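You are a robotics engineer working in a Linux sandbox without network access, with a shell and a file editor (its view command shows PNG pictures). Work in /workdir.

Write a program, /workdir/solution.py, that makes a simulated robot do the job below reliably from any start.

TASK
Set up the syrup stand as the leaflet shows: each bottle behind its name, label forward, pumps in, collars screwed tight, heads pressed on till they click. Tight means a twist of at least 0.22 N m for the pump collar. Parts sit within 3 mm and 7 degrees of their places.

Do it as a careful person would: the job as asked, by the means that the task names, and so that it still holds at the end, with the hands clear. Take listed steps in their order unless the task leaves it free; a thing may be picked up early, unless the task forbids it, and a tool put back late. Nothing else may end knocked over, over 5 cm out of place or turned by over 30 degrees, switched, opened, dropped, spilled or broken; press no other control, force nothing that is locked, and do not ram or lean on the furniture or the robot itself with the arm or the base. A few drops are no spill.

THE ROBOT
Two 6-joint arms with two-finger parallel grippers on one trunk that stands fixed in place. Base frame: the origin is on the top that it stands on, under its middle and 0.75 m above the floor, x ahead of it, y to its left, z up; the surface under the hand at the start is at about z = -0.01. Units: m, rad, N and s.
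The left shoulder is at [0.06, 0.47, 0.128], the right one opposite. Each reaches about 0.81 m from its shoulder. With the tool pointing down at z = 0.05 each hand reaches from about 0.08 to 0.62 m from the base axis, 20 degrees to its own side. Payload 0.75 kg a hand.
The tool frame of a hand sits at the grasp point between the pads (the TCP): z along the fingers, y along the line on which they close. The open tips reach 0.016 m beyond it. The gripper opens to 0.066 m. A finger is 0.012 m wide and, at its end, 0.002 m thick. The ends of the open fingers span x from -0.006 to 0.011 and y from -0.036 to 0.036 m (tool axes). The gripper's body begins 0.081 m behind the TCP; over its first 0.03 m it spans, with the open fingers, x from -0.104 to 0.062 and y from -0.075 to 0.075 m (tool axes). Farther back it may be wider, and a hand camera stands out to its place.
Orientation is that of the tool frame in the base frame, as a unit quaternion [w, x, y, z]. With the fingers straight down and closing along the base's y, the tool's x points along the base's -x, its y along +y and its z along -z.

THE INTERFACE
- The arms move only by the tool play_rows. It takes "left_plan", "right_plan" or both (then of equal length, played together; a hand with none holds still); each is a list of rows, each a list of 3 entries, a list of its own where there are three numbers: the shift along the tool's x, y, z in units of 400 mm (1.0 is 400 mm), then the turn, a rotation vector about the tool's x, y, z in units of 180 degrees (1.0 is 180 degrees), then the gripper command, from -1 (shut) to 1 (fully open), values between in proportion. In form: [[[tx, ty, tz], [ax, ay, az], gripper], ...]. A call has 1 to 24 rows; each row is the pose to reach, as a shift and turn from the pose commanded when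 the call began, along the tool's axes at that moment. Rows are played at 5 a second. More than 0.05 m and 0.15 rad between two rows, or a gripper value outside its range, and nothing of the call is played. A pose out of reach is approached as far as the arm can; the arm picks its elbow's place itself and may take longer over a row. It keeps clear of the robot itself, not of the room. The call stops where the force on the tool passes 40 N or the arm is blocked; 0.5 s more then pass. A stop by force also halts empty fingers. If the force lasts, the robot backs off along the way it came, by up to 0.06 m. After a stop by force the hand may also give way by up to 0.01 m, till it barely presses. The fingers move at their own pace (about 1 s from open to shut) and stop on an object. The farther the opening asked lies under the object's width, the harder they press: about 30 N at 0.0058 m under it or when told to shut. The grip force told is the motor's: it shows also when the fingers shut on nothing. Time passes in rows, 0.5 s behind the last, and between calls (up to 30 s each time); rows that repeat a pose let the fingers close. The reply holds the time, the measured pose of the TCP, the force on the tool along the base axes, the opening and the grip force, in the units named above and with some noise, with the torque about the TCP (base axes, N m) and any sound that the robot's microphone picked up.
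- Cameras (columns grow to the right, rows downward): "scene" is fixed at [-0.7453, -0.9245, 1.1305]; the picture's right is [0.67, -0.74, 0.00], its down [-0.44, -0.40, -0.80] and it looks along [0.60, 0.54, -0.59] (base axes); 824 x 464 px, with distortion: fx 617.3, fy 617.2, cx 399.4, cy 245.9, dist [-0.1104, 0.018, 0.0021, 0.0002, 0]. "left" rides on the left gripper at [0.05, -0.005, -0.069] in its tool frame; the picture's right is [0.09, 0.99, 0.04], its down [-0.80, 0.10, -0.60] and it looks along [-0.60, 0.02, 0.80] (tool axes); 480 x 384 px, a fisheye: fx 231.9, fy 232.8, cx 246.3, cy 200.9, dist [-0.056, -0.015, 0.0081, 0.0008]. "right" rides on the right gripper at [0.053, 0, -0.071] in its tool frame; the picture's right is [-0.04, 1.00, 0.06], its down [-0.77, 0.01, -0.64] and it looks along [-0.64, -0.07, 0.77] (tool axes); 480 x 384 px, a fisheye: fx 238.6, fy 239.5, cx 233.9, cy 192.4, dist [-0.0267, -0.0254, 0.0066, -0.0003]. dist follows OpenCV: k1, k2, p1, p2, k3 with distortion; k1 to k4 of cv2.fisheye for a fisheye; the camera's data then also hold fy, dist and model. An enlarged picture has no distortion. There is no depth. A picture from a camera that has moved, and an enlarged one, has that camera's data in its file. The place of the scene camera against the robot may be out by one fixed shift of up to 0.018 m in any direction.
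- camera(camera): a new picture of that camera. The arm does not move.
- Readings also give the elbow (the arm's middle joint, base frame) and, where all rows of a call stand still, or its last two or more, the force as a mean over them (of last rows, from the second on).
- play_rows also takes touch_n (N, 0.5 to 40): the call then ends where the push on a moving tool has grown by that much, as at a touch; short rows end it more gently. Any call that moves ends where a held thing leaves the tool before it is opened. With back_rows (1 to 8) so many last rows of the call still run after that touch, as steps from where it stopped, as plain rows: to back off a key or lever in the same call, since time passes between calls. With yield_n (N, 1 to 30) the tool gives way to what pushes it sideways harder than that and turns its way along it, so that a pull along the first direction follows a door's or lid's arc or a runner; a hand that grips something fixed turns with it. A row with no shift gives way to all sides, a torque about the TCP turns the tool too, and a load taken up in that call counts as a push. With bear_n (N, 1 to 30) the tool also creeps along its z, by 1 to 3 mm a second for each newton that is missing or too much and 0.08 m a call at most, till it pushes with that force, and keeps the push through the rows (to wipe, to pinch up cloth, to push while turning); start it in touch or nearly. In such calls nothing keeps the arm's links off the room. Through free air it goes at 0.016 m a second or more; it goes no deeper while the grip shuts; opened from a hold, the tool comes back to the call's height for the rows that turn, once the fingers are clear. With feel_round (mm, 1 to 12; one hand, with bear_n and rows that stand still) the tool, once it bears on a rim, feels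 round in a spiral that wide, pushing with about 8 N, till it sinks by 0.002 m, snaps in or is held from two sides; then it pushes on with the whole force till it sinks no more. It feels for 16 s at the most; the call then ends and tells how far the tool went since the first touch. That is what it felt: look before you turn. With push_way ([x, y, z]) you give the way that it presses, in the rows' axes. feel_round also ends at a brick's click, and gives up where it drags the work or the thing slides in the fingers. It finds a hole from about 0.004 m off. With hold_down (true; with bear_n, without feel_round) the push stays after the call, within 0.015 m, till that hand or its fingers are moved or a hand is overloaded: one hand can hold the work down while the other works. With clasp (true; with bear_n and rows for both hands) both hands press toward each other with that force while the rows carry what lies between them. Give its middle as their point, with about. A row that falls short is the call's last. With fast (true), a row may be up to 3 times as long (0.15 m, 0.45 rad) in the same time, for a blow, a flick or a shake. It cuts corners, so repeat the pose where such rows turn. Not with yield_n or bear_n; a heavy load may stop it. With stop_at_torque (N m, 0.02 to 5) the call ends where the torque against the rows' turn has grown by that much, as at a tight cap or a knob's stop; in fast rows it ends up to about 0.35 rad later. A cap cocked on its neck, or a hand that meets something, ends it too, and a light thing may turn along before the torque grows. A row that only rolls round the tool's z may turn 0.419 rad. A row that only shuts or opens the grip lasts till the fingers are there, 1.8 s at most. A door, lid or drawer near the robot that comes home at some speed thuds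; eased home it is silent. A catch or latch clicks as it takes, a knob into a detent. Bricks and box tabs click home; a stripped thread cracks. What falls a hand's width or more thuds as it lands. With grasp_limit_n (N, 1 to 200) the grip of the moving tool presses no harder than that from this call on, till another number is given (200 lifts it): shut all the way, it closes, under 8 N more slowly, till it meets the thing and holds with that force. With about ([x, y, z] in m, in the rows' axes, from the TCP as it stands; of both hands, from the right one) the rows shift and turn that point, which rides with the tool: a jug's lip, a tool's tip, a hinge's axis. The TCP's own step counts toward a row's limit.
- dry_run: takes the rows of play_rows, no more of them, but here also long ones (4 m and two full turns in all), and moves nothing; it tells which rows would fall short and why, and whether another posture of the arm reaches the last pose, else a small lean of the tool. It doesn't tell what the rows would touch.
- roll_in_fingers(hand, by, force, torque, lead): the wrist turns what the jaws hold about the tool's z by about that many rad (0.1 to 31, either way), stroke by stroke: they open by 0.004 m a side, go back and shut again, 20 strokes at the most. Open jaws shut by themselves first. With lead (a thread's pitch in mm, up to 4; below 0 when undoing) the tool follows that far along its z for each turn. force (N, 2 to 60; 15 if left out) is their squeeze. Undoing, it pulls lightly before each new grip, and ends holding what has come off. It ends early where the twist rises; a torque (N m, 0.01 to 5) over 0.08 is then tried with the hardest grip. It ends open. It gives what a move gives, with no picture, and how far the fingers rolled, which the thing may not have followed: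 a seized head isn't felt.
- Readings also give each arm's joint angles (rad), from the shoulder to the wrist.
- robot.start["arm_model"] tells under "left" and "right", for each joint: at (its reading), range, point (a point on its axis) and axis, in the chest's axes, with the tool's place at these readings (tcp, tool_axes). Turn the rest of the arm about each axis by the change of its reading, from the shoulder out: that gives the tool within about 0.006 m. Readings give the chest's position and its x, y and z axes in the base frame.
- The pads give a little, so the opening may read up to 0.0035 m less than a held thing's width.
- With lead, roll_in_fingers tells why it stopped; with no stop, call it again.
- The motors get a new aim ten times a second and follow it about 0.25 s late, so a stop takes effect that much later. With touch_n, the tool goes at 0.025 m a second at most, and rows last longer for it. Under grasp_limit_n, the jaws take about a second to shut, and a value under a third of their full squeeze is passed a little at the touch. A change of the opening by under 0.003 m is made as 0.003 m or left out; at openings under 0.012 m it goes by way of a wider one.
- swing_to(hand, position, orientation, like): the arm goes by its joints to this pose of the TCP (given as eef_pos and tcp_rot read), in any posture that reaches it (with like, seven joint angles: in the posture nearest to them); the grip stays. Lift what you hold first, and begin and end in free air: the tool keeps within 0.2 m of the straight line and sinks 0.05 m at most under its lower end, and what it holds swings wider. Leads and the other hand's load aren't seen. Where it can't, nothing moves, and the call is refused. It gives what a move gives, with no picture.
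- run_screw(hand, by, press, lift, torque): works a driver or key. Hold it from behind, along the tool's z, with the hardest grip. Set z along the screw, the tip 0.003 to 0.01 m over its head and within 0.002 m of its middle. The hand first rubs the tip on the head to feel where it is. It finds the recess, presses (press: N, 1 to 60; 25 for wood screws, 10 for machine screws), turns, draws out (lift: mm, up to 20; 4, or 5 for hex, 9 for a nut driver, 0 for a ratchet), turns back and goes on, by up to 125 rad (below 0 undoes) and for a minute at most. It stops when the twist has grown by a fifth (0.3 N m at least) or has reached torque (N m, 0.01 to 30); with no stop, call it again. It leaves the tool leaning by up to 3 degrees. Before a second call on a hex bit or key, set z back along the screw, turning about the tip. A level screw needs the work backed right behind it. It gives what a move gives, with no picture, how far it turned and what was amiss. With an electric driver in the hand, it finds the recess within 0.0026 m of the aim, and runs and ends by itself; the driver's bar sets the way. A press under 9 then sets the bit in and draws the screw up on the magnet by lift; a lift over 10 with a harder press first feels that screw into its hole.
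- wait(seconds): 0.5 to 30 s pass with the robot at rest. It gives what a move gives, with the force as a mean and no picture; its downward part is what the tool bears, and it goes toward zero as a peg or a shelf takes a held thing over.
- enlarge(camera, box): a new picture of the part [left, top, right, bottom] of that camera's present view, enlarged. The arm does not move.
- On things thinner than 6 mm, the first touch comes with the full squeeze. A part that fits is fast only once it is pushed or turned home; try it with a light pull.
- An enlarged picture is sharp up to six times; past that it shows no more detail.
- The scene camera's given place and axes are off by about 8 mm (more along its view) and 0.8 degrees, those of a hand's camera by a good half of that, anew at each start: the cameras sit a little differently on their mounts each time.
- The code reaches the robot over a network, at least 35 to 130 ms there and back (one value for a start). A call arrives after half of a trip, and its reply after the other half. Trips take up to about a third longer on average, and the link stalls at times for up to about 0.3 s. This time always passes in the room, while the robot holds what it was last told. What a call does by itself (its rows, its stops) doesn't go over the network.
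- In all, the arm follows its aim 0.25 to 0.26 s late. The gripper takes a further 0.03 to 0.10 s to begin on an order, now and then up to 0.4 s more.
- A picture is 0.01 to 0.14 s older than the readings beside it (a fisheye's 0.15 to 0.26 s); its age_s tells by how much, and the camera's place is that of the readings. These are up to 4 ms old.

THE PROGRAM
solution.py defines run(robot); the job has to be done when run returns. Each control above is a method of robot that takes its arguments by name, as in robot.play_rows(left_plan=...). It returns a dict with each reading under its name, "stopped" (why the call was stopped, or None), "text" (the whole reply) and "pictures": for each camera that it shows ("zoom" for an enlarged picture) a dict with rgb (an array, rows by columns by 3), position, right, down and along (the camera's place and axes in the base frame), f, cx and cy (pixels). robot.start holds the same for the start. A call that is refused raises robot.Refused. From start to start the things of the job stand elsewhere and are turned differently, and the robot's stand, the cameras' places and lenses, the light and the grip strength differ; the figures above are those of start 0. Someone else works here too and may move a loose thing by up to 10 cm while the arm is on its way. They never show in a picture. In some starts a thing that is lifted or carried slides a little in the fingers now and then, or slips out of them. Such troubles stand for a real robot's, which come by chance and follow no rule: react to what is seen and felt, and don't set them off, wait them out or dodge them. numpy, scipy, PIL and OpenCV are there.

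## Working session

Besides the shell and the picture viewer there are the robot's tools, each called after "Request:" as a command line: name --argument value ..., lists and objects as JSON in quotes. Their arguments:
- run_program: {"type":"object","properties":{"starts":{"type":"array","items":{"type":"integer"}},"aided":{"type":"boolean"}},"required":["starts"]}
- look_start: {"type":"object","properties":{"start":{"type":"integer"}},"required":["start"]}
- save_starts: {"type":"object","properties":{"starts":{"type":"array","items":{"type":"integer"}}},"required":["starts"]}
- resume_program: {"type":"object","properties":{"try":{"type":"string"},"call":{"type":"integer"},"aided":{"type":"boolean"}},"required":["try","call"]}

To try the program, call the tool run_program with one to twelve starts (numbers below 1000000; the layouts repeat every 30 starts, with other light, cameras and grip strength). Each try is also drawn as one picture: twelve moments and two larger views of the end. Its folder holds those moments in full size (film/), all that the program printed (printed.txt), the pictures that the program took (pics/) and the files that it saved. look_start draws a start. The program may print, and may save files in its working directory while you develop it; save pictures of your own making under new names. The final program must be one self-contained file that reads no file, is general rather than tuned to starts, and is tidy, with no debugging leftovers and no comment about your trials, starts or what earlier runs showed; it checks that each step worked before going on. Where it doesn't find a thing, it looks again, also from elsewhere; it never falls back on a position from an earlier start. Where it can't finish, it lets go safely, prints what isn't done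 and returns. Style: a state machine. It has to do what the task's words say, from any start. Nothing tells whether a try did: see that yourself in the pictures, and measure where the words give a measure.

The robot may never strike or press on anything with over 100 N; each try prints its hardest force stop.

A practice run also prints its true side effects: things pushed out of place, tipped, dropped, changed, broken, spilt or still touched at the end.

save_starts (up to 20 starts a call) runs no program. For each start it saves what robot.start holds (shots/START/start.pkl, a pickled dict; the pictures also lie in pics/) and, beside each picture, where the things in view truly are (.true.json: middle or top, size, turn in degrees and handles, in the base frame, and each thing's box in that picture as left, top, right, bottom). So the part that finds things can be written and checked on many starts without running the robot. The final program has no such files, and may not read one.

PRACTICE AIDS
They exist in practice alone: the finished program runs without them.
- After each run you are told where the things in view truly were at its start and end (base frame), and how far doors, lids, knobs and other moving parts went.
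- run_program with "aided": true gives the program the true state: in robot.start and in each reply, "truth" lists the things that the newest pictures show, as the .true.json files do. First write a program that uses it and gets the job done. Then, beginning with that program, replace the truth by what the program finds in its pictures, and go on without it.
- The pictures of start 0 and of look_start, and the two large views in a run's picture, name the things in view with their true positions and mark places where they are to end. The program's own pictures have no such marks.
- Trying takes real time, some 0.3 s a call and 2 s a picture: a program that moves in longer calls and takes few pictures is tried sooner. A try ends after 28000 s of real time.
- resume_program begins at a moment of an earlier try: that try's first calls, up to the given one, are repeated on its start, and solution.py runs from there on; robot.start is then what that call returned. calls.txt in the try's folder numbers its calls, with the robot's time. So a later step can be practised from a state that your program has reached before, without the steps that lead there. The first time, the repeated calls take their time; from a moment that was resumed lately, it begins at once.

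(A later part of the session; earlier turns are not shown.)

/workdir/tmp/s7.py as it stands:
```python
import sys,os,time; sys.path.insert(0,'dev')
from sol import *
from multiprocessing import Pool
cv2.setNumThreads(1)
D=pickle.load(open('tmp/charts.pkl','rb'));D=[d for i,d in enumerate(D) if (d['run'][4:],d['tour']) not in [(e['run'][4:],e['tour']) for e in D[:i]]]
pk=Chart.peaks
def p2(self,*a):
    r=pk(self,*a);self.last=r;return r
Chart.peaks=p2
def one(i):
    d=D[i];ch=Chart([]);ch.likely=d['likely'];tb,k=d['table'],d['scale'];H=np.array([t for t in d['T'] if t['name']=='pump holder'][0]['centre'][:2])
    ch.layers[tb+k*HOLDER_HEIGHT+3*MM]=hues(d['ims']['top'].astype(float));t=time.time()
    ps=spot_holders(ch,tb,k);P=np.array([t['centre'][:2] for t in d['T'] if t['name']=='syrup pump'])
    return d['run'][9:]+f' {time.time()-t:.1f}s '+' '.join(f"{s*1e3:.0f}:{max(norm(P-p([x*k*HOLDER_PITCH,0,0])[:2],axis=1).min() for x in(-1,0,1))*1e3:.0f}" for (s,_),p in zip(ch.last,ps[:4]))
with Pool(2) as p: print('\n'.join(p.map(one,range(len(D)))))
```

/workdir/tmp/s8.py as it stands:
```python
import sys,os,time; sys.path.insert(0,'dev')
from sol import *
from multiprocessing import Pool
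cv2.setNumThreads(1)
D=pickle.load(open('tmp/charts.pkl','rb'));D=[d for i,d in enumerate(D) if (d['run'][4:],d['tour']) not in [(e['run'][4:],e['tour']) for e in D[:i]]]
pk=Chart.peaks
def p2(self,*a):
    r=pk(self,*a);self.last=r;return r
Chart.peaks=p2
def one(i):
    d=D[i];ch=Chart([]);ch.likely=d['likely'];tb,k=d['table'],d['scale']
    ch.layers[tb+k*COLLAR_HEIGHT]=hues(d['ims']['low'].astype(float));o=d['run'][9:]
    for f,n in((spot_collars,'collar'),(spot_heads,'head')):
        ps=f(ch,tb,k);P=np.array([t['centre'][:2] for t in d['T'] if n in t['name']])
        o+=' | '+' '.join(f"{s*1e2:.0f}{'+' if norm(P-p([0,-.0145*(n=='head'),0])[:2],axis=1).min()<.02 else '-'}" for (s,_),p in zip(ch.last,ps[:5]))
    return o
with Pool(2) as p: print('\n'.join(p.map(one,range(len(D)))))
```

```bash
cd /workdir && cat src/1_geometry.py src/2_arm.py; cat mk dev/exp_drop.py
```

```text
import collections
import contextlib
import functools
import itertools

import cv2
import numpy as np
from scipy.ndimage import gaussian_filter1d
from scipy.spatial.transform import Rotation

# ------------------------------------------------------------------ geometry

MM = 0.001
DEG = np.pi / 180
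EX, EY, EZ = np.eye(3)
DOWN = np.diag([-1.0, 1.0, -1.0])
norm = np.linalg.norm


class Trouble(Exception):
    """A step did not go as it should."""


def unit(v):
    return v / (norm(v, axis=-1, keepdims=True) + 1e-12)


def wrap(angle):
    return (angle + np.pi) % (2 * np.pi) - np.pi


def heading(v):
    return np.arctan2(v[1], v[0])


def level(angle):
    """The level unit vector of a heading."""
    return np.array([np.cos(angle), np.sin(angle), 0.0])


def eased(count):
    """Shares of a way that begin and end slowly."""
    return (1 - np.cos(np.pi * np.arange(1, count + 1) / count)) / 2


def corners(middle, size):
    return np.add(middle, np.array(list(itertools.product((-0.5, 0.5), repeat=3))) * size)


def rotm(vector):
    return cv2.Rodrigues(np.asarray(vector, float))[0]


def rotv(matrix):
    return Rotation.from_matrix(matrix).as_rotvec()


def rz(angle):
    return rotm(EZ * angle)


class Pose:
    """A rigid frame: its origin p and its axes R (as columns)."""

    def __init__(self, p=(0, 0, 0), R=None):
        self.p = np.array(p, float)
        self.R = np.eye(3) if R is None else R

    def __matmul__(self, other):
        return Pose(self.p + self.R @ other.p, self.R @ other.R)

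    def __call__(self, points):
        return np.asarray(points, float) @ self.R.T + self.p

    def inv(self):
        return Pose(-self.R.T @ self.p, self.R.T)

    def moved(self, shift, turn=(0, 0, 0)):
        """Shifted along, and turned in place about, the outer axes."""
        return Pose(self.p + shift, rotm(turn) @ self.R)

    def raised(self, height):
        return Pose(self.p + height * EZ, self.R)

    def turned(self, angles):
        """A list of this pose, turned about its own z by each of the angles."""
        return [self @ Pose(R=rz(angle)) for angle in angles]

    def to(self, other):
        """The shift and turn (six numbers) that lead to the other pose."""
        return np.r_[other.p - self.p, rotv(other.R @ self.R.T)]

    def upright(self):
        return Pose(self.p, rz(self.yaw))

    @property
    def yaw(self):
        return np.arctan2(self.R[1, 0] - self.R[0, 1], self.R[0, 0] + self.R[1, 1])

    @property
    def tilt(self):
        return np.arccos(np.clip(self.R[2, 2], -1, 1))


def line(start, end, pace):
    """Poses that ease along a straight line, about pace apart."""
    way = start.to(end)
    count = int(max(norm(way[:3]) / pace, norm(way[3:]) / 0.09)) + 2
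    return [start.moved(share * way[:3], share * way[3:]) for share in eased(count)]


def tool_rot(yaw, pitch=0.0, bank=0.0):
    """Tool axes: the camera faces yaw; the fingers lean that way by pitch and to the left by bank."""
    return rz(yaw) @ rotm([bank, -pitch, 0.0]) @ DOWN


def tool_angles(R):
    yaw = Pose(R=R @ DOWN).yaw
    lean = rotv(rz(-yaw) @ R @ DOWN)
    return np.array([yaw, -lean[1], lean[0]])


# ---------------------------------------------------------------------- arms

JOINTS = [0, 1, 3, 4, 5, 6]
JOINT_AXES = [EZ, EY, EY, EX, EY, EX]
FLANGE = np.array([[0.0, 0, 1], [0, 1, 0], [-1, 0, 0]])
FULL_GAP = 0.066
# The joints' stiffness (N m a rad), how far gravity draws them from their aims, and how far friction holds them back.
STIFFNESS = np.array([200, 290, 270, 90, 110, 40])
SAG = np.array([0, -22.5, -10, 8, -1, 0]) * 1e-3
FRICTION, FRICTION_OF_LOAD = 2e-3, 0.52
# The gravity torque (N m) against which the shoulder still lifts.
SHOULDER_STRENGTH = 8.9
# What is calibrated of an arm: joint offsets, shift and turn of the camera, sag of four joints, lean of the base.
ARM_ERROR_SPREAD = np.r_[np.array([2, 1, 1, 4, 4, 4]) * DEG, [5 * MM] * 3, [0.45 * DEG] * 3, [0.3 * DEG] * 6]


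class Link:
    """The connection to the robot, with its latest readings."""

    def __init__(self, robot):
        self.robot = robot
        self.readings, self.sounds = robot.start, ""

    def call(self, control, **arguments):
        try:
            reply = getattr(self.robot, control)(**arguments)
        except self.robot.Refused as refusal:
            raise Trouble(f"{control} was refused: {refusal}") from None
        if "time_s" in reply:
            self.readings = reply
            self.sounds += "".join(row for row in reply["text"].splitlines() if row.startswith("heard"))
        return reply

    def clicked(self):
        return "snap" in self.sounds or "click" in self.sounds


def camera_pose(picture):
    axes = np.array([picture["right"], picture["down"], picture["along"]]).T
    return Pose(picture["position"], Rotation.from_matrix(axes).as_matrix())


def gravity_loads(q):
    """How much of its greatest gravity load each joint bears, roughly."""
    upper, fore = np.cos(np.cumsum(q[1:3]))
    hand = np.cos(q[4]) * fore - np.sin(q[4]) * np.cos(q[3]) * np.sin(q[1] + q[2])
    return np.array([0, 0.7 * upper + 0.45 * fore + 0.1 * hand, fore + 0.2 * hand, np.sin(q[4]) * np.sin(q[3]) * fore, hand, 0])


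class Arm:
    """One arm. Poses given to and by it are true poses: the calibrated errors are taken off here."""

    def __init__(self, link, name):
        self.link, self.name = link, name
        start = link.robot.start
        model, chest = start["arm_model"][name], np.array(start["chest position"])
        points = np.array(model["point"]) + chest
        tool = Pose(model["tcp"] + chest, Rotation.from_matrix(np.array(model["tool_axes"]).T).as_matrix())
        self.shoulder = points[1]
        self.side = np.sign(self.shoulder[1])
        self.lengths = [0, norm(points[3] - points[1]), norm(points[5] - points[3]), 0, 0, norm(tool.p - points[5])]
        q = self.inverse(tool)
        self.signs = np.sign((self.chain(q)[2] * np.array(model["axis"])[JOINTS]).sum(1))
        self.zero = q - self.signs * np.array(model["at"])[JOINTS]
        self.limits = np.sort(self.zero + self.signs * np.array(model["range"])[JOINTS].T, axis=0)
        self.lens = start["pictures"][name]
        self.told_mount = tool.inv() @ camera_pose(self.lens)
        self.errors = np.zeros(len(ARM_ERROR_SPREAD))
        self.aim, self.bias = tool, np.zeros(6)
        self.opening = FULL_GAP
        self.held, self.in_hand = None, None

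    # kinematics

    def chain(self, q):
        """The tool's pose, and a point and the axis of each joint."""
        p, R, points, axes = self.shoulder, np.eye(3), [], []
        for angle, axis, length in zip(q, JOINT_AXES, self.lengths):
            points.append(p)
            axes.append(R @ axis)
            R = R @ rotm(axis * angle)
            p = p + length * R[:, 0]
        return Pose(p, R @ FLANGE), np.array(points), np.array(axes)

    def forward(self, q):
        return self.chain(q)[0]

    def wrist(self, pose):
        return pose.p - self.lengths[5] * pose.R[:, 2] - self.shoulder

    def drawn_in(self, pose):
        """The pose, brought toward the shoulder if it is too far."""
        wrist = self.wrist(pose)
        reach = np.sqrt(max((0.977 * sum(self.lengths[1:3])) ** 2 - wrist[2] ** 2, 0))
        return pose.moved(min(0, reach - norm(wrist[:2])) * level(heading(wrist)))

    def inverse(self, pose):
        """Joint angles with the elbow up; the elbow is straight where the pose is too far."""
        upper, fore = self.lengths[1:3]
        wrist = self.wrist(pose)
        elbow = np.arccos(np.clip((wrist @ wrist - upper**2 - fore**2) / (2 * upper * fore), -1, 1))
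        waist = heading(wrist)
        lift = -np.arctan2(wrist[2], norm(wrist[:2])) - np.arctan2(fore * np.sin(elbow), upper + fore * np.cos(elbow))
        W = (rz(waist) @ rotm(EY * (lift + elbow))).T @ pose.R @ FLANGE.T
        return np.array([waist, lift, elbow, np.arctan2(W[1, 0], -W[2, 0]),
                         np.arccos(np.clip(W[0, 0], -1, 1)), np.arctan2(W[0, 1], W[0, 2])])

    def jacobian(self, q, point):
        _, points, axes = self.chain(q)
        return np.vstack([np.cross(axes, point - points).T, axes.T])

    def ease(self, pose):
        """How far (rad) the pose is from a joint's limit, a straight elbow or a straight wrist."""
        q = self.inverse(pose)
        read = q - self.errors[:6]
        return min((read - self.limits[0]).min() - 0.06, (self.limits[1] - read).min() - 0.06,
                   q[2] - 0.42, q[4] - 0.4, 1.4 - abs(q[3]))

    def sag(self, q, weight):
        """How far gravity draws the joints from their aims, with a weight (N) on the tool."""
        return SAG * gravity_loads(q) + self.jacobian(q, self.forward(q).p)[2] * weight / STIFFNESS

    def strain(self, pose, weight):
        return abs(self.sag(self.inverse(pose), weight)[1]) * STIFFNESS[1] / SHOULDER_STRENGTH

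    def true_forward(self, q, errors=None):
        """Where the tool truly is at these readings."""
        errors = self.errors if errors is None else errors
        tool = self.forward(q + errors[:6] + np.r_[0, errors[12:16], 0] * gravity_loads(q))
        lean = rotm(np.r_[errors[16:], 0])
        return Pose(self.shoulder - lean @ self.shoulder, lean) @ tool

    def readings_for(self, pose):
        q = self.inverse(pose)
        guess = q - self.errors[:6]
        return guess + wrap(q - self.inverse(self.true_forward(guess)))

    def mount(self, errors=None):
        """The camera's true pose in the tool frame."""
        errors = self.errors if errors is None else errors
        return self.told_mount.moved(errors[6:9], errors[9:12])

    def camera_joints(self, told):
        """The joint readings that go with the told pose of the camera."""
        return self.inverse(told @ self.told_mount.inv())

    # readings

    def reading(self, what):
        return np.array(self.link.readings[f"{self.name}_{what}"], float)

    def joints(self):
        """The joint readings, refined by the finer reading of the tool's place."""
        q = self.zero + self.signs * self.reading("joint angles")[JOINTS]
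        told = Pose(self.reading("eef_pos"), Rotation.from_quat(np.roll(self.reading("tcp_rot"), -1)).as_matrix())
        weight = np.repeat([6.0, 0.6], 3)
        J = self.jacobian(q, told.p) * weight[:, None]
        return q + np.linalg.solve(J.T @ J + np.eye(6), J.T @ (self.forward(q).to(told) * weight))

    def pose(self):
        return self.true_forward(self.joints())

    def gap(self):
        return float(self.reading("finger_gap"))

    def empty(self):
        return self.gap() < 3 * MM

    def support(self):
        """The upward force on the tool; friction makes up to 7 N of it."""
        return self.reading("contact_force")[2]

    # motion

    def send(self, aims, **options):
        """Plays motor aims (poses) as rows. Gives why the robot stopped, or None."""
        poses = []
        for aim in aims:
            last = poses[-1] if poses else self.aim
            step = last.to(aim)
            count = int(max(norm(step[:3]) / 0.048, norm(step[3:]) / 0.145)) + 1
            poses += [last.moved(*np.split(step * (i + 1) / count, 2)) for i in range(count)]
        grip = float(np.clip(2 * self.opening / FULL_GAP - 1, -1, 1))
        for first in range(0, len(poses), 24):
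            steps = [self.aim.inv() @ pose for pose in poses[first:first + 24]]
            rows = [[(step.p / 0.4).tolist(), (rotv(step.R) / np.pi).tolist(), grip] for step in steps]
            reply = self.link.call("play_rows", **{f"{self.name}_plan": rows}, **options)
            self.aim = self.aim @ steps[-1]
            self.aim.R = Rotation.from_matrix(self.aim.R).as_matrix()
            if reply["stopped"] or "out of reach" in reply["text"]:
                self.aim = self.forward(self.joints())
                self.anchor()
                return reply["stopped"] or "out of reach"
        return None

    def anchor(self):
        """Gives the motors a known aim that holds the arm where it is: rows are relative, and their sum drifts."""
        q, like = self.joints(), np.zeros(7)
        like[JOINTS], self.bias = self.signs * (q - self.zero), np.zeros(6)
        aim = self.forward(q + self.lead(q, 0))
        with contextlib.suppress(Trouble):
            self.link.call("swing_to", hand=self.name, position=aim.p.tolist(), like=like.tolist(),
                           orientation=np.roll(Rotation.from_matrix(aim.R).as_quat(), 1).tolist())
            self.aim = aim

    def lead(self, q, ways, push=0.0):
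        """How far the aims lie ahead of joints that move in some ways (-1 to 1), while the tool pushes down (N)."""
        sag = self.sag(q, (self.held.weight if self.held else 0) - push)
        return sag + ways * (FRICTION + FRICTION_OF_LOAD * abs(sag)) + self.bias

    def drive(self, path, push=0.0, learn=0.5, **options):
        """Leads the joints along a path of readings. A share of the miss at its end is made up for from then on."""
        last, ways, aims = self.joints(), np.zeros(6), []
        for q in path:
            ways = np.clip(ways + (q - last) / 0.0012, -1, 1)
            aims.append(self.forward(q + self.lead(q, ways, push)))
            last = q
        stopped = self.send(aims, **options)
        if not stopped:
            self.bias = np.clip(self.bias + learn * (last - self.joints()), -0.015, 0.015)
        return stopped

    def follow(self, poses, **options):
        return self.drive([self.readings_for(pose) for pose in poses], **options)

    def sweep(self, start, end):
        """Poses on a way round the shoulder on which the tool keeps its lean."""
        ends = []
        for pose in (start, end):
            q, (yaw, pitch, bank) = self.inverse(pose), tool_angles(pose.R)
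            wrist = self.wrist(pose)
            ends.append(np.array([q[0], norm(wrist[:2]), wrist[2], q[0] - q[5] + wrap(yaw - q[0] + q[5]), pitch, bank]))
        poses = []
        for share in eased(int(max(norm(end.p - start.p) / 0.022, norm((ends[1] - ends[0])[3:]) / 0.1)) + 2):
            waist, out, up, *angles = ends[0] + share * (ends[1] - ends[0])
            R = tool_rot(*angles)
            poses.append(Pose(self.shoulder + out * level(waist) + up * EZ + self.lengths[5] * R[:, 2], R))
        return poses

    def swing(self, start, end):
        """Poses on the way that the joints go most simply."""
        first, last = self.inverse(start), self.inverse(end)
        count = int(max(norm(end.p - start.p) / 0.032, abs(last - first).max() / 0.1)) + 2
        return [self.forward(first + share * (last - first)) for share in eased(count)]

    def glide(self, poses):
        """Goes through free air."""
        self.insist(self.follow(poses) or self.support() > 13 and "it rests on something")

    def move(self, goal, pace=0.015):
        self.glide(line(self.pose(), goal, pace))

    def insist(self, stopped):
        if stopped:
            raise Trouble(f"the {self.name} arm was stopped: {stopped}")

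    def off(self, goal, point):
        """The shift of a point of the tool, and the turn, that lead to the goal."""
        pose = self.pose()
        return np.r_[goal(point) - pose(point), pose.to(goal)[3:]]

    def nudge(self, goal, point, rise, **options):
        """A small move that brings a point of the tool in line with its place at the goal, while it rises or sinks."""
        weight = 1 / np.array([0.2 * MM, 0.2 * MM, 3 * MM, 0.4 * DEG, 0.4 * DEG, 0.4 * DEG])
        effort = 1 / np.array([0.02, 0.002, 0.004, 0.02, 0.02, 0.03])
        q, off = self.joints(), self.off(goal, point) * [1, 1, 0, 1, 1, 1]
        J = self.jacobian(q + self.errors[:6], self.pose()(point))
        weighted = J * weight[:, None]
        step = np.linalg.solve(weighted.T @ weighted + np.diag(effort**2), weighted.T @ (off * weight))
        step += np.linalg.solve(J, np.r_[rise * EZ, 0, 0, 0])
        shares = np.linspace(0, 1, 3 + int(abs(rise) / (3 * MM)))[1:]
        self.insist(self.drive([q + share * step for share in shares], **options))

    def settle(self, goal, point, within=0.5 * MM, tries=6):
        for _ in range(tries):
            off = self.off(goal, point)
            rise = off[2] if abs(off[2]) > within + MM else 0.0
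            if norm(off[:2]) < within and not rise and norm(off[3:]) < 0.8 * DEG:
                return
            self.nudge(goal, point, rise, learn=0.35)

    def lower(self, goal, point, push=3.0, step=4 * MM, free=np.inf):
        """Goes down in steps to the goal, or till it is borne against a push (N). Gives the height that is left.

        Nothing is met higher than free above the goal.
        """
        height, pushing = -self.off(goal, point)[2], 0.0
        while height > MM and self.support() < push + 14 and pushing <= push + 4 * (self.support() < 5):
            before, down = height, np.clip(height, 2 * MM, step)
            self.nudge(goal, point, -down, push=pushing, learn=0.35 * (height - down > free))
            height = -self.off(goal, point)[2]
            pushing = pushing + push / 2 if before - height < 0.3 * down else 0.0
        return height

    def relax(self):
        """Stops pushing."""
        self.insist(self.drive([self.joints()] * 2, learn=0))

    def grip(self, opening):
        """Moves the fingers to an opening (m); 0 shuts them with all their force."""
        self.opening = opening
        self.insist(self.send([self.aim] * 3))


#!/bin/bash
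# ./mk [dev files...]
cd /workdir; cat src/[0-9]*.py "$@" > solution.py; python3 -m py_compile solution.py && wc -l solution.py

DROPPED=[]
_place=Job.place
def _p(self):
    arm,thing=self.move.arm,self.move.thing
    if thing.kind=='bottle' and thing.flavour not in DROPPED and len(DROPPED)<2:
        DROPPED.append(thing.flavour);rng=np.random.default_rng(int(abs(arm.errors[0])*1e7))
        ob=Obstacles(self.world,arm);pts=carried_points(self.world,arm)
        for a in rng.uniform(0,6.28,60):
            g=arm.pose().moved(.015*EZ,level(a)*40*DEG)
            if arm.ease(g)>0 and ob.clearance(g,pts)>.01 and g(pts)[:,2].min()>self.world.table+.01 and all(arm.ease(p)>-.05 for p in line(arm.pose(),g,.01)):
                arm.move(g);arm.opening=FULL_GAP;arm.send([arm.aim]*6);arm.move(arm.drawn_in(g.raised(.06)));arm.opening=0
                pr('DROPPED',tr(thing))
                raise Trouble('the held thing left the tool')
    return _place(self)
Job.place=_p
STOP[0]=lambda job,name: name=='take' and job.move.thing.kind=='pump'
```

```bash
cd /workdir; ./mk dev/hooks.py; python3 tmp/s8.py | sed -n '7,8p;34,36p'
```

```text
2312 solution.py
36 | 100+ 100+ 100+ | 115+ 98+ 63- 61- 59-
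37 | 100+ 100+ 100+ | 110+ 110+ 66+ 60- 55-
63 | 100+ 100+ 100+ | 112+ 108+ 74- 74+ 64-
65 | 100+ 100+ 100+ | 113+ 107+ 106+ 51- 50-
67 | 100+ 100+ 100+ | 112+ 109+ 61- 58+ 48-
```

Request:
run_program --starts '[95,94,96,99,100,102,103,104,106,80,83,85]' --aided true

```text
start 95: the program ran to its end; ended at 1300 s after 730 calls; force stops 0; side effects: none; picture: runs/036_start95/film.png
truly, at the start (base frame, m): vanilla syrup bottle middle [0.39, 0.275, 0.054], turned 166.0 degrees; syrup pump middle [0.027, -0.296, 0.079], turned 148.0 degrees; cherry syrup bottle middle [0.327, 0.156, 0.054], turned -106.0 degrees; syrup pump middle [0.076, -0.312, 0.079], turned -92.0 degrees; mint syrup bottle middle [0.188, 0.146, 0.054], turned -119.0 degrees; syrup pump middle [0.124, -0.329, 0.079], turned -15.0 degrees; pump collar middle [0.242, 0.064, 0.005], turned -107.0 degrees; pump head middle [0.132, -0.072, 0.007], turned -98.0 degrees; pump collar middle [0.194, 0.012, 0.005], turned -115.0 degrees; pump head middle [0.168, -0.13, 0.007], turned -121.0 degrees; pump collar middle [0.156, -0.021, 0.005], turned -118.0 degrees; pump head middle [0.103, -0.104, 0.007], turned -137.0 degrees; syrup stand middle [0.295, -0.065, 0.012], turned -105.0 degrees; syrup stand leaflet middle [0.48, -0.101, 0.129], turned -112.0 degrees; pump holder middle [0.076, -0.312, 0.053], turned -18.0 degrees; finger guard middle [0.457, 0.345, 0.01], turned -154.0 degrees
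truly, at the end (base frame, m): vanilla syrup bottle middle [0.323, 0.006, 0.063], turned -105.0 degrees; syrup pump middle [0.324, 0.006, 0.09], turned 179.0 degrees; cherry syrup bottle middle [0.303, -0.067, 0.063], turned -106.0 degrees; syrup pump middle [0.302, -0.068, 0.09], turned -95.0 degrees; mint syrup bottle middle [0.284, -0.142, 0.063], turned -107.0 degrees; syrup pump middle [0.284, -0.142, 0.09], turned -109.0 degrees; pump collar middle [0.284, -0.142, 0.117], turned -149.0 degrees; pump head middle [0.289, -0.064, 0.162], turned -103.0 degrees; pump collar middle [0.303, -0.067, 0.118], turned -140.0 degrees; pump head middle [0.31, 0.01, 0.162], turned -105.0 degrees; pump collar middle [0.323, 0.006, 0.118], turned -160.0 degrees; pump head middle [0.27, -0.138, 0.162], turned -107.0 degrees; wooden hopper lid middle [0.307, 0.414, 0.007], turned -128.0 degrees; timer knob middle [0.231, 0.419, 0.005], turned -137.0 degrees; copper grounds spout middle [0.233, 0.533, 0.015], turned -54.0 degrees; rubber bellows middle [0.365, 0.485, 0.014], turned -105.0 degrees
202 the stand is not where it was
254 the mint bottle is not where it was
The syrup stand is set up.

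start 94: the program ran to its end; ended at 1286 s after 753 calls; force stops 0; side effects: none; picture: runs/036_start94/film.png
truly, at the start (base frame, m): vanilla syrup bottle middle [0.313, 0.184, 0.053], turned -32.0 degrees; syrup pump middle [0.358, -0.399, 0.079], turned -163.0 degrees; cherry syrup bottle middle [0.487, 0.154, 0.053], turned -105.0 degrees; syrup pump middle [0.411, -0.395, 0.079], turned -2.0 degrees; mint syrup bottle middle [0.35, 0.305, 0.053], turned -113.0 degrees; syrup pump middle [0.464, -0.391, 0.079], turned -35.0 degrees; pump collar middle [0.206, 0.023, 0.002], turned -88.0 degrees; pump head middle [0.291, -0.12, 0.005], turned -85.0 degrees; pump collar middle [0.298, 0.024, 0.002], turned -122.0 degrees; pump head middle [0.244, -0.195, 0.005], turned -64.0 degrees; pump collar middle [0.247, -0.075, 0.002], turned -110.0 degrees; pump head middle [0.148, -0.089, 0.005], turned -128.0 degrees; syrup stand middle [0.399, -0.071, 0.01], turned -92.0 degrees; syrup stand leaflet middle [0.614, -0.077, 0.127], turned -93.0 degrees; pump holder middle [0.411, -0.395, 0.052], turned 4.0 degrees; finger guard middle [0.423, 0.374, 0.008], turned -133.0 degrees
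truly, at the end (base frame, m): vanilla syrup bottle middle [0.412, 0.008, 0.063], turned -93.0 degrees; syrup pump middle [0.412, 0.008, 0.091], turned 175.0 degrees; cherry syrup bottle middle [0.407, -0.071, 0.063], turned -95.0 degrees; syrup pump middle [0.407, -0.071, 0.091], turned 17.0 degrees; mint syrup bottle middle [0.404, -0.151, 0.063], turned -94.0 degrees; syrup pump middle [0.404, -0.151, 0.091], turned -66.0 degrees; pump collar middle [0.412, 0.008, 0.119], turned -123.0 degrees; pump head middle [0.398, 0.009, 0.165], turned -93.0 degrees; pump collar middle [0.404, -0.151, 0.119], turned 150.0 degrees; pump head middle [0.389, -0.151, 0.165], turned -92.0 degrees; pump collar middle [0.407, -0.071, 0.119], turned 164.0 degrees; pump head middle [0.392, -0.071, 0.165], turned -92.0 degrees; copper grounds spout middle [0.286, 0.455, 0.013], turned -37.0 degrees; timer knob middle [0.234, 0.406, 0.003], turned -109.0 degrees; wooden hopper lid middle [0.33, 0.394, 0.004], turned -87.0 degrees; rubber bellows middle [0.346, 0.486, 0.011], turned -93.0 degrees
639 the head is not where it was
The syrup stand is set up.

start 96: the program ran to its end; ended at 1478 s after 857 calls; force stops 0; side effects: none; picture: runs/036_start96/film.png
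truly, at the start (base frame, m): vanilla syrup bottle middle [0.379, 0.31, 0.049], turned 136.0 degrees; syrup pump middle [0.203, -0.265, 0.075], turned -84.0 degrees; cherry syrup bottle middle [0.14, 0.108, 0.049], turned -94.0 degrees; syrup pump middle [0.255, -0.27, 0.075], turned 100.0 degrees; mint syrup bottle middle [0.492, 0.168, 0.049], turned -47.0 degrees; syrup pump middle [0.307, -0.275, 0.075], turned -137.0 degrees; pump collar middle [0.298, 0.176, -0.001], turned -57.0 degrees; pump head middle [0.273, -0.066, 0.001], turned -97.0 degrees; pump collar middle [0.251, 0.091, -0.001], turned -72.0 degrees; pump head middle [0.38, -0.173, 0.001], turned -120.0 degrees; pump collar middle [0.25, -0.016, -0.001], turned -106.0 degrees; pump head middle [0.218, -0.157, 0.001], turned -68.0 degrees; pump holder middle [0.255, -0.27, 0.048], turned -5.0 degrees; syrup stand middle [0.392, -0.011, 0.006], turned -83.0 degrees; syrup stand leaflet middle [0.589, -0.097, 0.123], turned -96.0 degrees; wooden hopper lid middle [0.355, 0.392, 0.001], turned -66.0 degrees
truly, at the end (base frame, m): vanilla syrup bottle middle [0.39, 0.069, 0.058], turned -82.0 degrees; syrup pump middle [0.39, 0.069, 0.086], turned -28.0 degrees; cherry syrup bottle middle [0.4, -0.01, 0.058], turned -84.0 degrees; syrup pump middle [0.4, -0.01, 0.086], turned 144.0 degrees; mint syrup bottle middle [0.409, -0.087, 0.058], turned -84.0 degrees; pump collar middle [0.409, -0.087, 0.114], turned -156.0 degrees; pump head middle [0.376, 0.067, 0.159], turned -81.0 degrees; pump collar middle [0.4, -0.01, 0.114], turned -140.0 degrees; pump head middle [0.385, -0.012, 0.16], turned -83.0 degrees; pump collar middle [0.39, 0.069, 0.114], turned 55.0 degrees; pump head middle [0.394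, -0.089, 0.159], turned -83.0 degrees; timer knob middle [0.258, 0.433, 0.0], turned -102.0 degrees; rubber bellows middle [0.31, 0.495, 0.007], turned -107.0 degrees; pump holder middle [0.255, -0.271, 0.048], turned -4.0 degrees; copper grounds spout middle [0.212, 0.545, 0.011], turned -67.0 degrees; wooden hopper lid middle [0.355, 0.392, 0.001], turned -66.0 degrees
268 the stand is not where it was
787 the head is not where it was
The syrup stand is set up.

start 99: the program ran to its end; ended at 1262 s after 750 calls; force stops 0; side effects: none; picture: runs/036_start99/film.png
truly, at the start (base frame, m): vanilla syrup bottle middle [0.223, 0.15, 0.051], turned -75.0 degrees; syrup pump middle [0.277, -0.358, 0.076], turned 76.0 degrees; cherry syrup bottle middle [0.382, 0.114, 0.051], turned -24.0 degrees; syrup pump middle [0.319, -0.388, 0.076], turned 135.0 degrees; mint syrup bottle middle [0.375, 0.241, 0.051], turned 6.0 degrees; syrup pump middle [0.362, -0.418, 0.076], turned -57.0 degrees; pump collar middle [0.301, 0.138, 0.001], turned -122.0 degrees; pump head middle [0.216, -0.023, 0.003], turned -93.0 degrees; pump collar middle [0.29, -0.006, 0.001], turned -71.0 degrees; pump head middle [0.325, -0.269, 0.003], turned -90.0 degrees; pump collar middle [0.293, 0.065, 0.001], turned -53.0 degrees; pump head middle [0.215, -0.155, 0.003], turned -116.0 degrees; pump holder middle [0.319, -0.388, 0.05], turned -35.0 degrees; syrup stand middle [0.375, -0.072, 0.008], turned -94.0 degrees; syrup stand leaflet middle [0.573, -0.134, 0.125], turned -90.0 degrees; wooden hopper lid middle [0.317, 0.362, 0.003], turned -112.0 degrees
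truly, at the end (base frame, m): vanilla syrup bottle middle [0.388, 0.006, 0.06], turned -94.0 degrees; syrup pump middle [0.388, 0.006, 0.087], turned 150.0 degrees; cherry syrup bottle middle [0.383, -0.072, 0.06], turned -95.0 degrees; mint syrup bottle middle [0.378, -0.15, 0.06], turned -96.0 degrees; syrup pump middle [0.379, -0.151, 0.087], turned -72.0 degrees; pump collar middle [0.378, -0.15, 0.115], turned 21.0 degrees; pump head middle [0.374, 0.007, 0.16], turned -95.0 degrees; pump collar middle [0.388, 0.006, 0.115], turned 77.0 degrees; pump head middle [0.364, -0.15, 0.16], turned -94.0 degrees; pump collar middle [0.383, -0.072, 0.115], turned 152.0 degrees; pump head middle [0.369, -0.071, 0.161], turned -94.0 degrees; pump holder middle [0.32, -0.388, 0.05], turned -35.0 degrees; rubber bellows middle [0.326, 0.463, 0.01], turned -110.0 degrees; timer knob middle [0.216, 0.437, 0.001], turned -85.0 degrees; copper grounds spout middle [0.299, 0.53, 0.011], turned -98.0 degrees; wooden hopper lid middle [0.317, 0.362, 0.003], turned -112.0 degrees
The syrup stand is set up.

start 100: the program ran to its end; ended at 1260 s after 700 calls; force stops 0; side effects: none; picture: runs/036_start100/film.png
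truly, at the start (base frame, m): vanilla syrup bottle middle [0.266, 0.166, 0.054], turned -114.0 degrees; syrup pump middle [0.009, -0.269, 0.08], turned 6.0 degrees; cherry syrup bottle middle [0.243, 0.259, 0.054], turned 4.0 degrees; syrup pump middle [0.061, -0.276, 0.08], turned 145.0 degrees; mint syrup bottle middle [0.344, 0.153, 0.054], turned -74.0 degrees; syrup pump middle [0.112, -0.282, 0.08], turned 171.0 degrees; pump collar middle [0.207, 0.098, 0.005], turned -81.0 degrees; pump head middle [0.22, -0.215, 0.007], turned -151.0 degrees; pump collar middle [0.181, 0.036, 0.005], turned -127.0 degrees; pump head middle [0.136, -0.122, 0.007], turned -85.0 degrees; pump collar middle [0.141, 0.004, 0.005], turned -144.0 degrees; pump head middle [0.101, -0.159, 0.007], turned -121.0 degrees; syrup stand leaflet middle [0.511, -0.002, 0.129], turned -109.0 degrees; syrup stand middle [0.296, -0.055, 0.012], turned -109.0 degrees; finger guard middle [0.417, 0.363, 0.01], turned -133.0 degrees; wooden hopper lid middle [0.326, 0.414, 0.007], turned -77.0 degrees
truly, at the end (base frame, m): vanilla syrup bottle middle [0.329, 0.016, 0.064], turned -110.0 degrees; syrup pump middle [0.329, 0.016, 0.091], turned 20.0 degrees; cherry syrup bottle middle [0.304, -0.058, 0.064], turned -111.0 degrees; syrup pump middle [0.305, -0.058, 0.091], turned 128.0 degrees; mint syrup bottle middle [0.279, -0.131, 0.064], turned -111.0 degrees; syrup pump middle [0.279, -0.131, 0.091], turned 127.0 degrees; pump collar middle [0.304, -0.058, 0.118], turned 67.0 degrees; pump head middle [0.266, -0.126, 0.164], turned -109.0 degrees; pump collar middle [0.279, -0.131, 0.118], turned -22.0 degrees; pump head middle [0.316, 0.02, 0.163], turned -109.0 degrees; pump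 collar middle [0.329, 0.016, 0.118], turned -62.0 degrees; pump head middle [0.292, -0.053, 0.163], turned -109.0 degrees; wooden hopper lid middle [0.326, 0.414, 0.007], turned -77.0 degrees; copper grounds spout middle [0.309, 0.547, 0.016], turned -85.0 degrees; rubber bellows middle [0.368, 0.49, 0.015], turned -105.0 degrees; finger guard middle [0.417, 0.363, 0.01], turned -133.0 degrees
434 the collar is not where it was
The syrup stand is set up.

start 102: the program ran to its end; ended at 1151 s after 676 calls; force stops 0; side effects: none; picture: runs/036_start102/film.png
truly, at the start (base frame, m): vanilla syrup bottle middle [0.356, 0.121, 0.056], turned -55.0 degrees; syrup pump middle [0.335, -0.381, 0.081], turned -42.0 degrees; cherry syrup bottle middle [0.159, -0.083, 0.056], turned -125.0 degrees; syrup pump middle [0.382, -0.402, 0.081], turned 22.0 degrees; mint syrup bottle middle [0.363, -0.006, 0.056], turned -117.0 degrees; syrup pump middle [0.428, -0.423, 0.081], turned 132.0 degrees; pump collar middle [0.171, -0.283, 0.008], turned -76.0 degrees; pump head middle [0.27, -0.238, 0.01], turned -89.0 degrees; pump collar middle [0.272, -0.113, 0.008], turned -102.0 degrees; pump head middle [0.26, -0.034, 0.01], turned 4.0 degrees; pump collar middle [0.227, -0.208, 0.008], turned -102.0 degrees; pump head middle [0.191, -0.349, 0.01], turned -128.0 degrees; coffee grinder base middle [0.417, 0.522, 0.075], turned -131.0 degrees; pump holder middle [0.382, -0.402, 0.055], turned -24.0 degrees; copper grounds spout middle [0.307, 0.451, 0.018], turned -107.0 degrees; rubber bellows middle [0.381, 0.383, 0.017], turned -88.0 degrees
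truly, at the end (base frame, m): vanilla syrup bottle middle [0.394, -0.105, 0.066], turned -94.0 degrees; syrup pump middle [0.394, -0.105, 0.092], turned -33.0 degrees; cherry syrup bottle middle [0.391, -0.18, 0.066], turned -95.0 degrees; syrup pump middle [0.391, -0.18, 0.092], turned -1.0 degrees; mint syrup bottle middle [0.388, -0.256, 0.066], turned -95.0 degrees; syrup pump middle [0.388, -0.256, 0.092], turned 83.0 degrees; pump collar middle [0.394, -0.105, 0.119], turned -36.0 degrees; pump head middle [0.38, -0.104, 0.163], turned -93.0 degrees; pump collar middle [0.388, -0.256, 0.119], turned 160.0 degrees; pump head middle [0.377, -0.179, 0.163], turned -93.0 degrees; pump collar middle [0.391, -0.18, 0.119], turned 176.0 degrees; pump head middle [0.374, -0.255, 0.164], turned -92.0 degrees; copper grounds spout middle [0.307, 0.451, 0.018], turned -107.0 degrees; pump holder middle [0.383, -0.403, 0.055], turned -24.0 degrees; timer knob middle [0.245, 0.339, 0.008], turned -126.0 degrees; rubber bellows middle [0.381, 0.383, 0.017], turned -88.0 degrees
566 the head is not where it was
The syrup stand is set up.

start 103: the program ran to its end; ended at 1305 s after 755 calls; force stops 0; side effects: none; picture: runs/036_start103/film.png
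truly, at the start (base frame, m): vanilla syrup bottle middle [0.36, 0.304, 0.048], turned -92.0 degrees; syrup pump middle [0.307, -0.209, 0.073], turned 114.0 degrees; cherry syrup bottle middle [0.273, 0.38, 0.048], turned 1.0 degrees; syrup pump middle [0.359, -0.203, 0.073], turned -7.0 degrees; mint syrup bottle middle [0.271, 0.281, 0.048], turned -64.0 degrees; syrup pump middle [0.41, -0.197, 0.073], turned -113.0 degrees; pump collar middle [0.299, 0.178, -0.001], turned -40.0 degrees; pump head middle [0.242, -0.028, 0.001], turned -52.0 degrees; pump collar middle [0.349, 0.226, -0.001], turned -57.0 degrees; pump head middle [0.211, 0.02, 0.001], turned -82.0 degrees; pump collar middle [0.264, 0.075, -0.001], turned -60.0 degrees; pump head middle [0.339, -0.107, 0.001], turned -60.0 degrees; pump holder middle [0.359, -0.203, 0.047], turned 6.0 degrees; syrup stand middle [0.398, 0.062, 0.006], turned -84.0 degrees; syrup stand leaflet middle [0.584, 0.088, 0.124], turned -91.0 degrees; finger guard middle [0.387, 0.478, 0.006], turned -124.0 degrees
truly, at the end (base frame, m): vanilla syrup bottle middle [0.398, 0.139, 0.057], turned -85.0 degrees; syrup pump middle [0.406, 0.063, 0.085], turned 155.0 degrees; cherry syrup bottle middle [0.406, 0.063, 0.057], turned -84.0 degrees; syrup pump middle [0.415, -0.014, 0.085], turned 17.0 degrees; mint syrup bottle middle [0.414, -0.014, 0.057], turned -85.0 degrees; syrup pump middle [0.398, 0.139, 0.085], turned -162.0 degrees; pump collar middle [0.406, 0.063, 0.112], turned -95.0 degrees; pump head middle [0.392, 0.062, 0.156], turned -83.0 degrees; pump collar middle [0.398, 0.139, 0.112], turned -113.0 degrees; pump head middle [0.384, 0.137, 0.157], turned -83.0 degrees; pump collar middle [0.414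, -0.014, 0.112], turned -28.0 degrees; pump head middle [0.401, -0.015, 0.157], turned -84.0 degrees; timer knob middle [0.209, 0.504, 0.0], turned -95.0 degrees; wooden hopper lid middle [0.309, 0.521, 0.001], turned -55.0 degrees; finger guard middle [0.387, 0.478, 0.006], turned -124.0 degrees; red tin middle [0.288, -0.595, 0.006], turned -103.0 degrees
641 the head is not where it was
The syrup stand is set up.

start 104: the program ran to its end; ended at 1264 s after 754 calls; force stops 0; side effects: none; picture: runs/036_start104/film.png
truly, at the start (base frame, m): vanilla syrup bottle middle [0.279, 0.323, 0.051], turned -82.0 degrees; syrup pump middle [0.292, -0.367, 0.077], turned 6.0 degrees; cherry syrup bottle middle [0.413, 0.114, 0.051], turned -105.0 degrees; syrup pump middle [0.343, -0.35, 0.077], turned -60.0 degrees; mint syrup bottle middle [0.222, 0.125, 0.051], turned -81.0 degrees; syrup pump middle [0.395, -0.334, 0.077], turned -30.0 degrees; pump collar middle [0.208, 0.034, -0.001], turned -95.0 degrees; pump head middle [0.274, -0.004, 0.001], turned 17.0 degrees; pump collar middle [0.195, -0.217, -0.001], turned 103.0 degrees; pump head middle [0.23, -0.149, 0.001], turned -91.0 degrees; pump collar middle [0.284, -0.064, -0.001], turned -109.0 degrees; pump head middle [0.309, -0.256, 0.001], turned -175.0 degrees; syrup stand middle [0.393, -0.078, 0.007], turned -98.0 degrees; pump holder middle [0.343, -0.35, 0.05], turned 18.0 degrees; syrup stand leaflet middle [0.581, -0.067, 0.123], turned -99.0 degrees; wooden hopper lid middle [0.376, 0.355, 0.001], turned -65.0 degrees
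truly, at the end (base frame, m): vanilla syrup bottle middle [0.412, 0.001, 0.06], turned -98.0 degrees; syrup pump middle [0.412, 0.0, 0.089], turned 40.0 degrees; cherry syrup bottle middle [0.401, -0.079, 0.06], turned -99.0 degrees; syrup pump middle [0.401, -0.079, 0.089], turned -74.0 degrees; mint syrup bottle middle [0.39, -0.159, 0.06], turned -100.0 degrees; syrup pump middle [0.391, -0.159, 0.089], turned -103.0 degrees; pump collar middle [0.412, 0.001, 0.117], turned 1.0 degrees; pump head middle [0.376, -0.157, 0.164], turned -96.0 degrees; pump collar middle [0.39, -0.159, 0.117], turned -164.0 degrees; pump head middle [0.386, -0.078, 0.164], turned -96.0 degrees; pump collar middle [0.401, -0.079, 0.117], turned 16.0 degrees; pump head middle [0.398, 0.003, 0.164], turned -98.0 degrees; pump holder middle [0.343, -0.35, 0.05], turned 17.0 degrees; copper grounds spout middle [0.298, 0.494, 0.012], turned -94.0 degrees; timer knob middle [0.349, 0.444, 0.0], turned -153.0 degrees; wooden hopper lid middle [0.376, 0.355, 0.001], turned -65.0 degrees
The syrup stand is set up.

start 106: the program ran to its end; ended at 1299 s after 786 calls; force stops 0; side effects: none; picture: runs/036_start106/film.png
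truly, at the start (base frame, m): vanilla syrup bottle middle [0.303, 0.315, 0.058], turned 87.0 degrees; syrup pump middle [0.343, -0.26, 0.084], turned -66.0 degrees; cherry syrup bottle middle [0.385, 0.211, 0.058], turned -93.0 degrees; syrup pump middle [0.394, -0.275, 0.084], turned 157.0 degrees; mint syrup bottle middle [0.199, 0.146, 0.058], turned -70.0 degrees; syrup pump middle [0.445, -0.291, 0.084], turned 65.0 degrees; pump collar middle [0.187, -0.148, 0.007], turned 57.0 degrees; pump head middle [0.317, -0.042, 0.01], turned 89.0 degrees; pump collar middle [0.282, 0.077, 0.007], turned -80.0 degrees; pump head middle [0.243, -0.058, 0.01], turned -65.0 degrees; pump collar middle [0.282, 0.003, 0.007], turned -102.0 degrees; pump head middle [0.29, 0.149, 0.01], turned -28.0 degrees; pump holder middle [0.394, -0.275, 0.057], turned -17.0 degrees; syrup stand middle [0.417, 0.025, 0.015], turned -91.0 degrees; syrup stand leaflet middle [0.607, 0.166, 0.132], turned -89.0 degrees; wooden hopper lid middle [0.318, 0.423, 0.009], turned -54.0 degrees
truly, at the end (base frame, m): vanilla syrup bottle middle [0.427, 0.104, 0.068], turned -91.0 degrees; syrup pump middle [0.425, 0.024, 0.095], turned -7.0 degrees; cherry syrup bottle middle [0.425, 0.025, 0.068], turned -90.0 degrees; syrup pump middle [0.423, -0.054, 0.095], turned -172.0 degrees; mint syrup bottle middle [0.423, -0.053, 0.068], turned -91.0 degrees; syrup pump middle [0.427, 0.104, 0.095], turned 9.0 degrees; pump collar middle [0.423, -0.053, 0.123], turned -13.0 degrees; pump head middle [0.409, -0.053, 0.169], turned -91.0 degrees; pump collar middle [0.425, 0.025, 0.123], turned 168.0 degrees; pump head middle [0.413, 0.104, 0.169], turned -92.0 degrees; pump collar middle [0.427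, 0.104, 0.123], turned -175.0 degrees; pump head middle [0.411, 0.025, 0.169], turned -91.0 degrees; timer knob middle [0.259, 0.47, 0.008], turned -79.0 degrees; wooden hopper lid middle [0.318, 0.423, 0.009], turned -54.0 degrees; rubber bellows middle [0.316, 0.54, 0.017], turned -60.0 degrees; copper grounds spout middle [0.224, 0.57, 0.018], turned -123.0 degrees
712 the head is not where it was
The syrup stand is set up.

start 80: the program ran to its end; ended at 1259 s after 700 calls; force stops 0; side effects: none; picture: runs/036_start80/film.png
truly, at the start (base frame, m): vanilla syrup bottle middle [0.313, 0.145, 0.052], turned -22.0 degrees; syrup pump middle [0.149, -0.303, 0.078], turned -66.0 degrees; cherry syrup bottle middle [0.211, 0.228, 0.052], turned -94.0 degrees; syrup pump middle [0.197, -0.328, 0.078], turned 7.0 degrees; mint syrup bottle middle [0.313, 0.224, 0.052], turned -98.0 degrees; syrup pump middle [0.245, -0.352, 0.078], turned 84.0 degrees; pump collar middle [0.161, 0.167, 0.001], turned 80.0 degrees; pump head middle [0.097, 0.094, 0.003], turned 3.0 degrees; pump collar middle [0.109, -0.057, 0.001], turned -100.0 degrees; pump head middle [0.174, -0.231, 0.003], turned -83.0 degrees; pump collar middle [0.163, 0.092, 0.001], turned -76.0 degrees; pump head middle [0.108, -0.165, 0.003], turned -148.0 degrees; syrup stand leaflet middle [0.485, 0.067, 0.125], turned -102.0 degrees; syrup stand middle [0.249, -0.033, 0.008], turned -96.0 degrees; pump holder middle [0.197, -0.328, 0.051], turned -27.0 degrees; finger guard middle [0.389, 0.389, 0.006], turned -145.0 degrees
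truly, at the end (base frame, m): vanilla syrup bottle middle [0.266, 0.045, 0.062], turned -97.0 degrees; syrup pump middle [0.266, 0.045, 0.09], turned 0.0 degrees; cherry syrup bottle middle [0.258, -0.035, 0.062], turned -98.0 degrees; syrup pump middle [0.259, -0.035, 0.09], turned 23.0 degrees; mint syrup bottle middle [0.249, -0.114, 0.062], turned -99.0 degrees; syrup pump middle [0.25, -0.114, 0.09], turned 74.0 degrees; pump collar middle [0.266, 0.045, 0.118], turned -45.0 degrees; pump head middle [0.252, 0.047, 0.165], turned -96.0 degrees; pump collar middle [0.258, -0.035, 0.118], turned 127.0 degrees; pump head middle [0.235, -0.113, 0.165], turned -96.0 degrees; pump collar middle [0.249, -0.114, 0.118], turned 160.0 degrees; pump head middle [0.244, -0.033, 0.166], turned -96.0 degrees; pump holder middle [0.197, -0.328, 0.051], turned -27.0 degrees; wooden hopper lid middle [0.293, 0.403, 0.002], turned -57.0 degrees; rubber bellows middle [0.314, 0.529, 0.008], turned -103.0 degrees; copper grounds spout middle [0.226, 0.577, 0.013], turned -106.0 degrees
646 the head is not where it was
655 the head is not where it was
664 the head is not where it was
The syrup stand is set up.

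start 83: the program ran to its end; ended at 1248 s after 711 calls; force stops 0; side effects: none; picture: runs/036_start83/film.png
truly, at the start (base frame, m): vanilla syrup bottle middle [0.245, 0.226, 0.047], turned 35.0 degrees; syrup pump middle [0.253, -0.377, 0.073], turned -38.0 degrees; cherry syrup bottle middle [0.292, 0.133, 0.047], turned -96.0 degrees; syrup pump middle [0.303, -0.39, 0.073], turned 75.0 degrees; mint syrup bottle middle [0.401, 0.157, 0.047], turned -113.0 degrees; syrup pump middle [0.353, -0.403, 0.073], turned -69.0 degrees; pump collar middle [0.276, 0.043, -0.002], turned -106.0 degrees; pump head middle [0.173, -0.013, 0.0], turned -27.0 degrees; pump collar middle [0.249, 0.003, -0.002], turned -101.0 degrees; pump head middle [0.261, -0.14, 0.0], turned -101.0 degrees; pump collar middle [0.236, -0.068, -0.002], turned -28.0 degrees; pump head middle [0.289, -0.303, 0.0], turned -76.0 degrees; syrup stand middle [0.366, -0.087, 0.005], turned -97.0 degrees; syrup stand leaflet middle [0.531, -0.137, 0.123], turned -99.0 degrees; pump holder middle [0.303, -0.39, 0.046], turned -15.0 degrees; wooden hopper lid middle [0.376, 0.333, 0.0], turned -62.0 degrees
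truly, at the end (base frame, m): vanilla syrup bottle middle [0.383, -0.012, 0.057], turned -98.0 degrees; syrup pump middle [0.382, -0.012, 0.084], turned 0.0 degrees; cherry syrup bottle middle [0.374, -0.088, 0.057], turned -98.0 degrees; syrup pump middle [0.374, -0.088, 0.084], turned 69.0 degrees; mint syrup bottle middle [0.365, -0.165, 0.057], turned -100.0 degrees; syrup pump middle [0.365, -0.165, 0.084], turned -110.0 degrees; pump collar middle [0.365, -0.165, 0.111], turned -86.0 degrees; pump head middle [0.368, -0.011, 0.156], turned -97.0 degrees; pump collar middle [0.374, -0.088, 0.111], turned -79.0 degrees; pump head middle [0.36, -0.086, 0.156], turned -97.0 degrees; pump collar middle [0.383, -0.012, 0.111], turned 38.0 degrees; pump head middle [0.351, -0.163, 0.156], turned -96.0 degrees; pump holder middle [0.304, -0.389, 0.046], turned -14.0 degrees; copper grounds spout middle [0.232, 0.505, 0.008], turned -80.0 degrees; rubber bellows middle [0.365, 0.438, 0.006], turned -107.0 degrees; timer knob middle [0.323, 0.377, -0.001], turned -122.0 degrees
The syrup stand is set up.

start 85: the program ran to its end; ended at 1333 s after 764 calls; force stops 0; side effects: none; picture: runs/036_start85/film.png
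truly, at the start (base frame, m): vanilla syrup bottle middle [0.359, 0.169, 0.055], turned -44.0 degrees; syrup pump middle [0.133, -0.287, 0.082], turned 89.0 degrees; cherry syrup bottle middle [0.274, 0.183, 0.055], turned -111.0 degrees; syrup pump middle [0.187, -0.295, 0.082], turned 5.0 degrees; mint syrup bottle middle [0.39, 0.283, 0.055], turned -114.0 degrees; syrup pump middle [0.241, -0.304, 0.082], turned -25.0 degrees; pump collar middle [0.122, 0.117, 0.003], turned -96.0 degrees; pump head middle [0.102, -0.107, 0.005], turned -80.0 degrees; pump collar middle [0.204, 0.057, 0.003], turned -124.0 degrees; pump head middle [0.171, -0.17, 0.005], turned -74.0 degrees; pump collar middle [0.13, -0.001, 0.003], turned -127.0 degrees; pump head middle [0.048, -0.178, 0.005], turned -127.0 degrees; syrup stand leaflet middle [0.493, -0.028, 0.127], turned -94.0 degrees; syrup stand middle [0.291, -0.056, 0.011], turned -97.0 degrees; pump holder middle [0.187, -0.295, 0.054], turned -9.0 degrees; wooden hopper lid middle [0.312, 0.373, 0.005], turned -101.0 degrees
truly, at the end (base frame, m): vanilla syrup bottle middle [0.309, 0.024, 0.065], turned -99.0 degrees; cherry syrup bottle middle [0.299, -0.057, 0.065], turned -99.0 degrees; syrup pump middle [0.3, -0.058, 0.094], turned 4.0 degrees; mint syrup bottle middle [0.29, -0.138, 0.065], turned -99.0 degrees; syrup pump middle [0.29, -0.138, 0.094], turned -56.0 degrees; pump collar middle [0.309, 0.024, 0.123], turned -132.0 degrees; pump head middle [0.294, 0.025, 0.17], turned -96.0 degrees; pump collar middle [0.29, -0.138, 0.123], turned -97.0 degrees; pump head middle [0.275, -0.137, 0.17], turned -96.0 degrees; pump collar middle [0.299, -0.057, 0.123], turned -75.0 degrees; pump head middle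 [0.285, -0.055, 0.17], turned -100.0 degrees; timer knob middle [0.242, 0.428, 0.003], turned -125.0 degrees; pump holder middle [0.187, -0.295, 0.054], turned -9.0 degrees; rubber bellows middle [0.331, 0.495, 0.013], turned -75.0 degrees; wooden hopper lid middle [0.312, 0.373, 0.005], turned -101.0 degrees; copper grounds spout middle [0.238, 0.568, 0.013], turned -116.0 degrees
67 the left hand's pictures of the stand don't agree
The syrup stand is set up.
```

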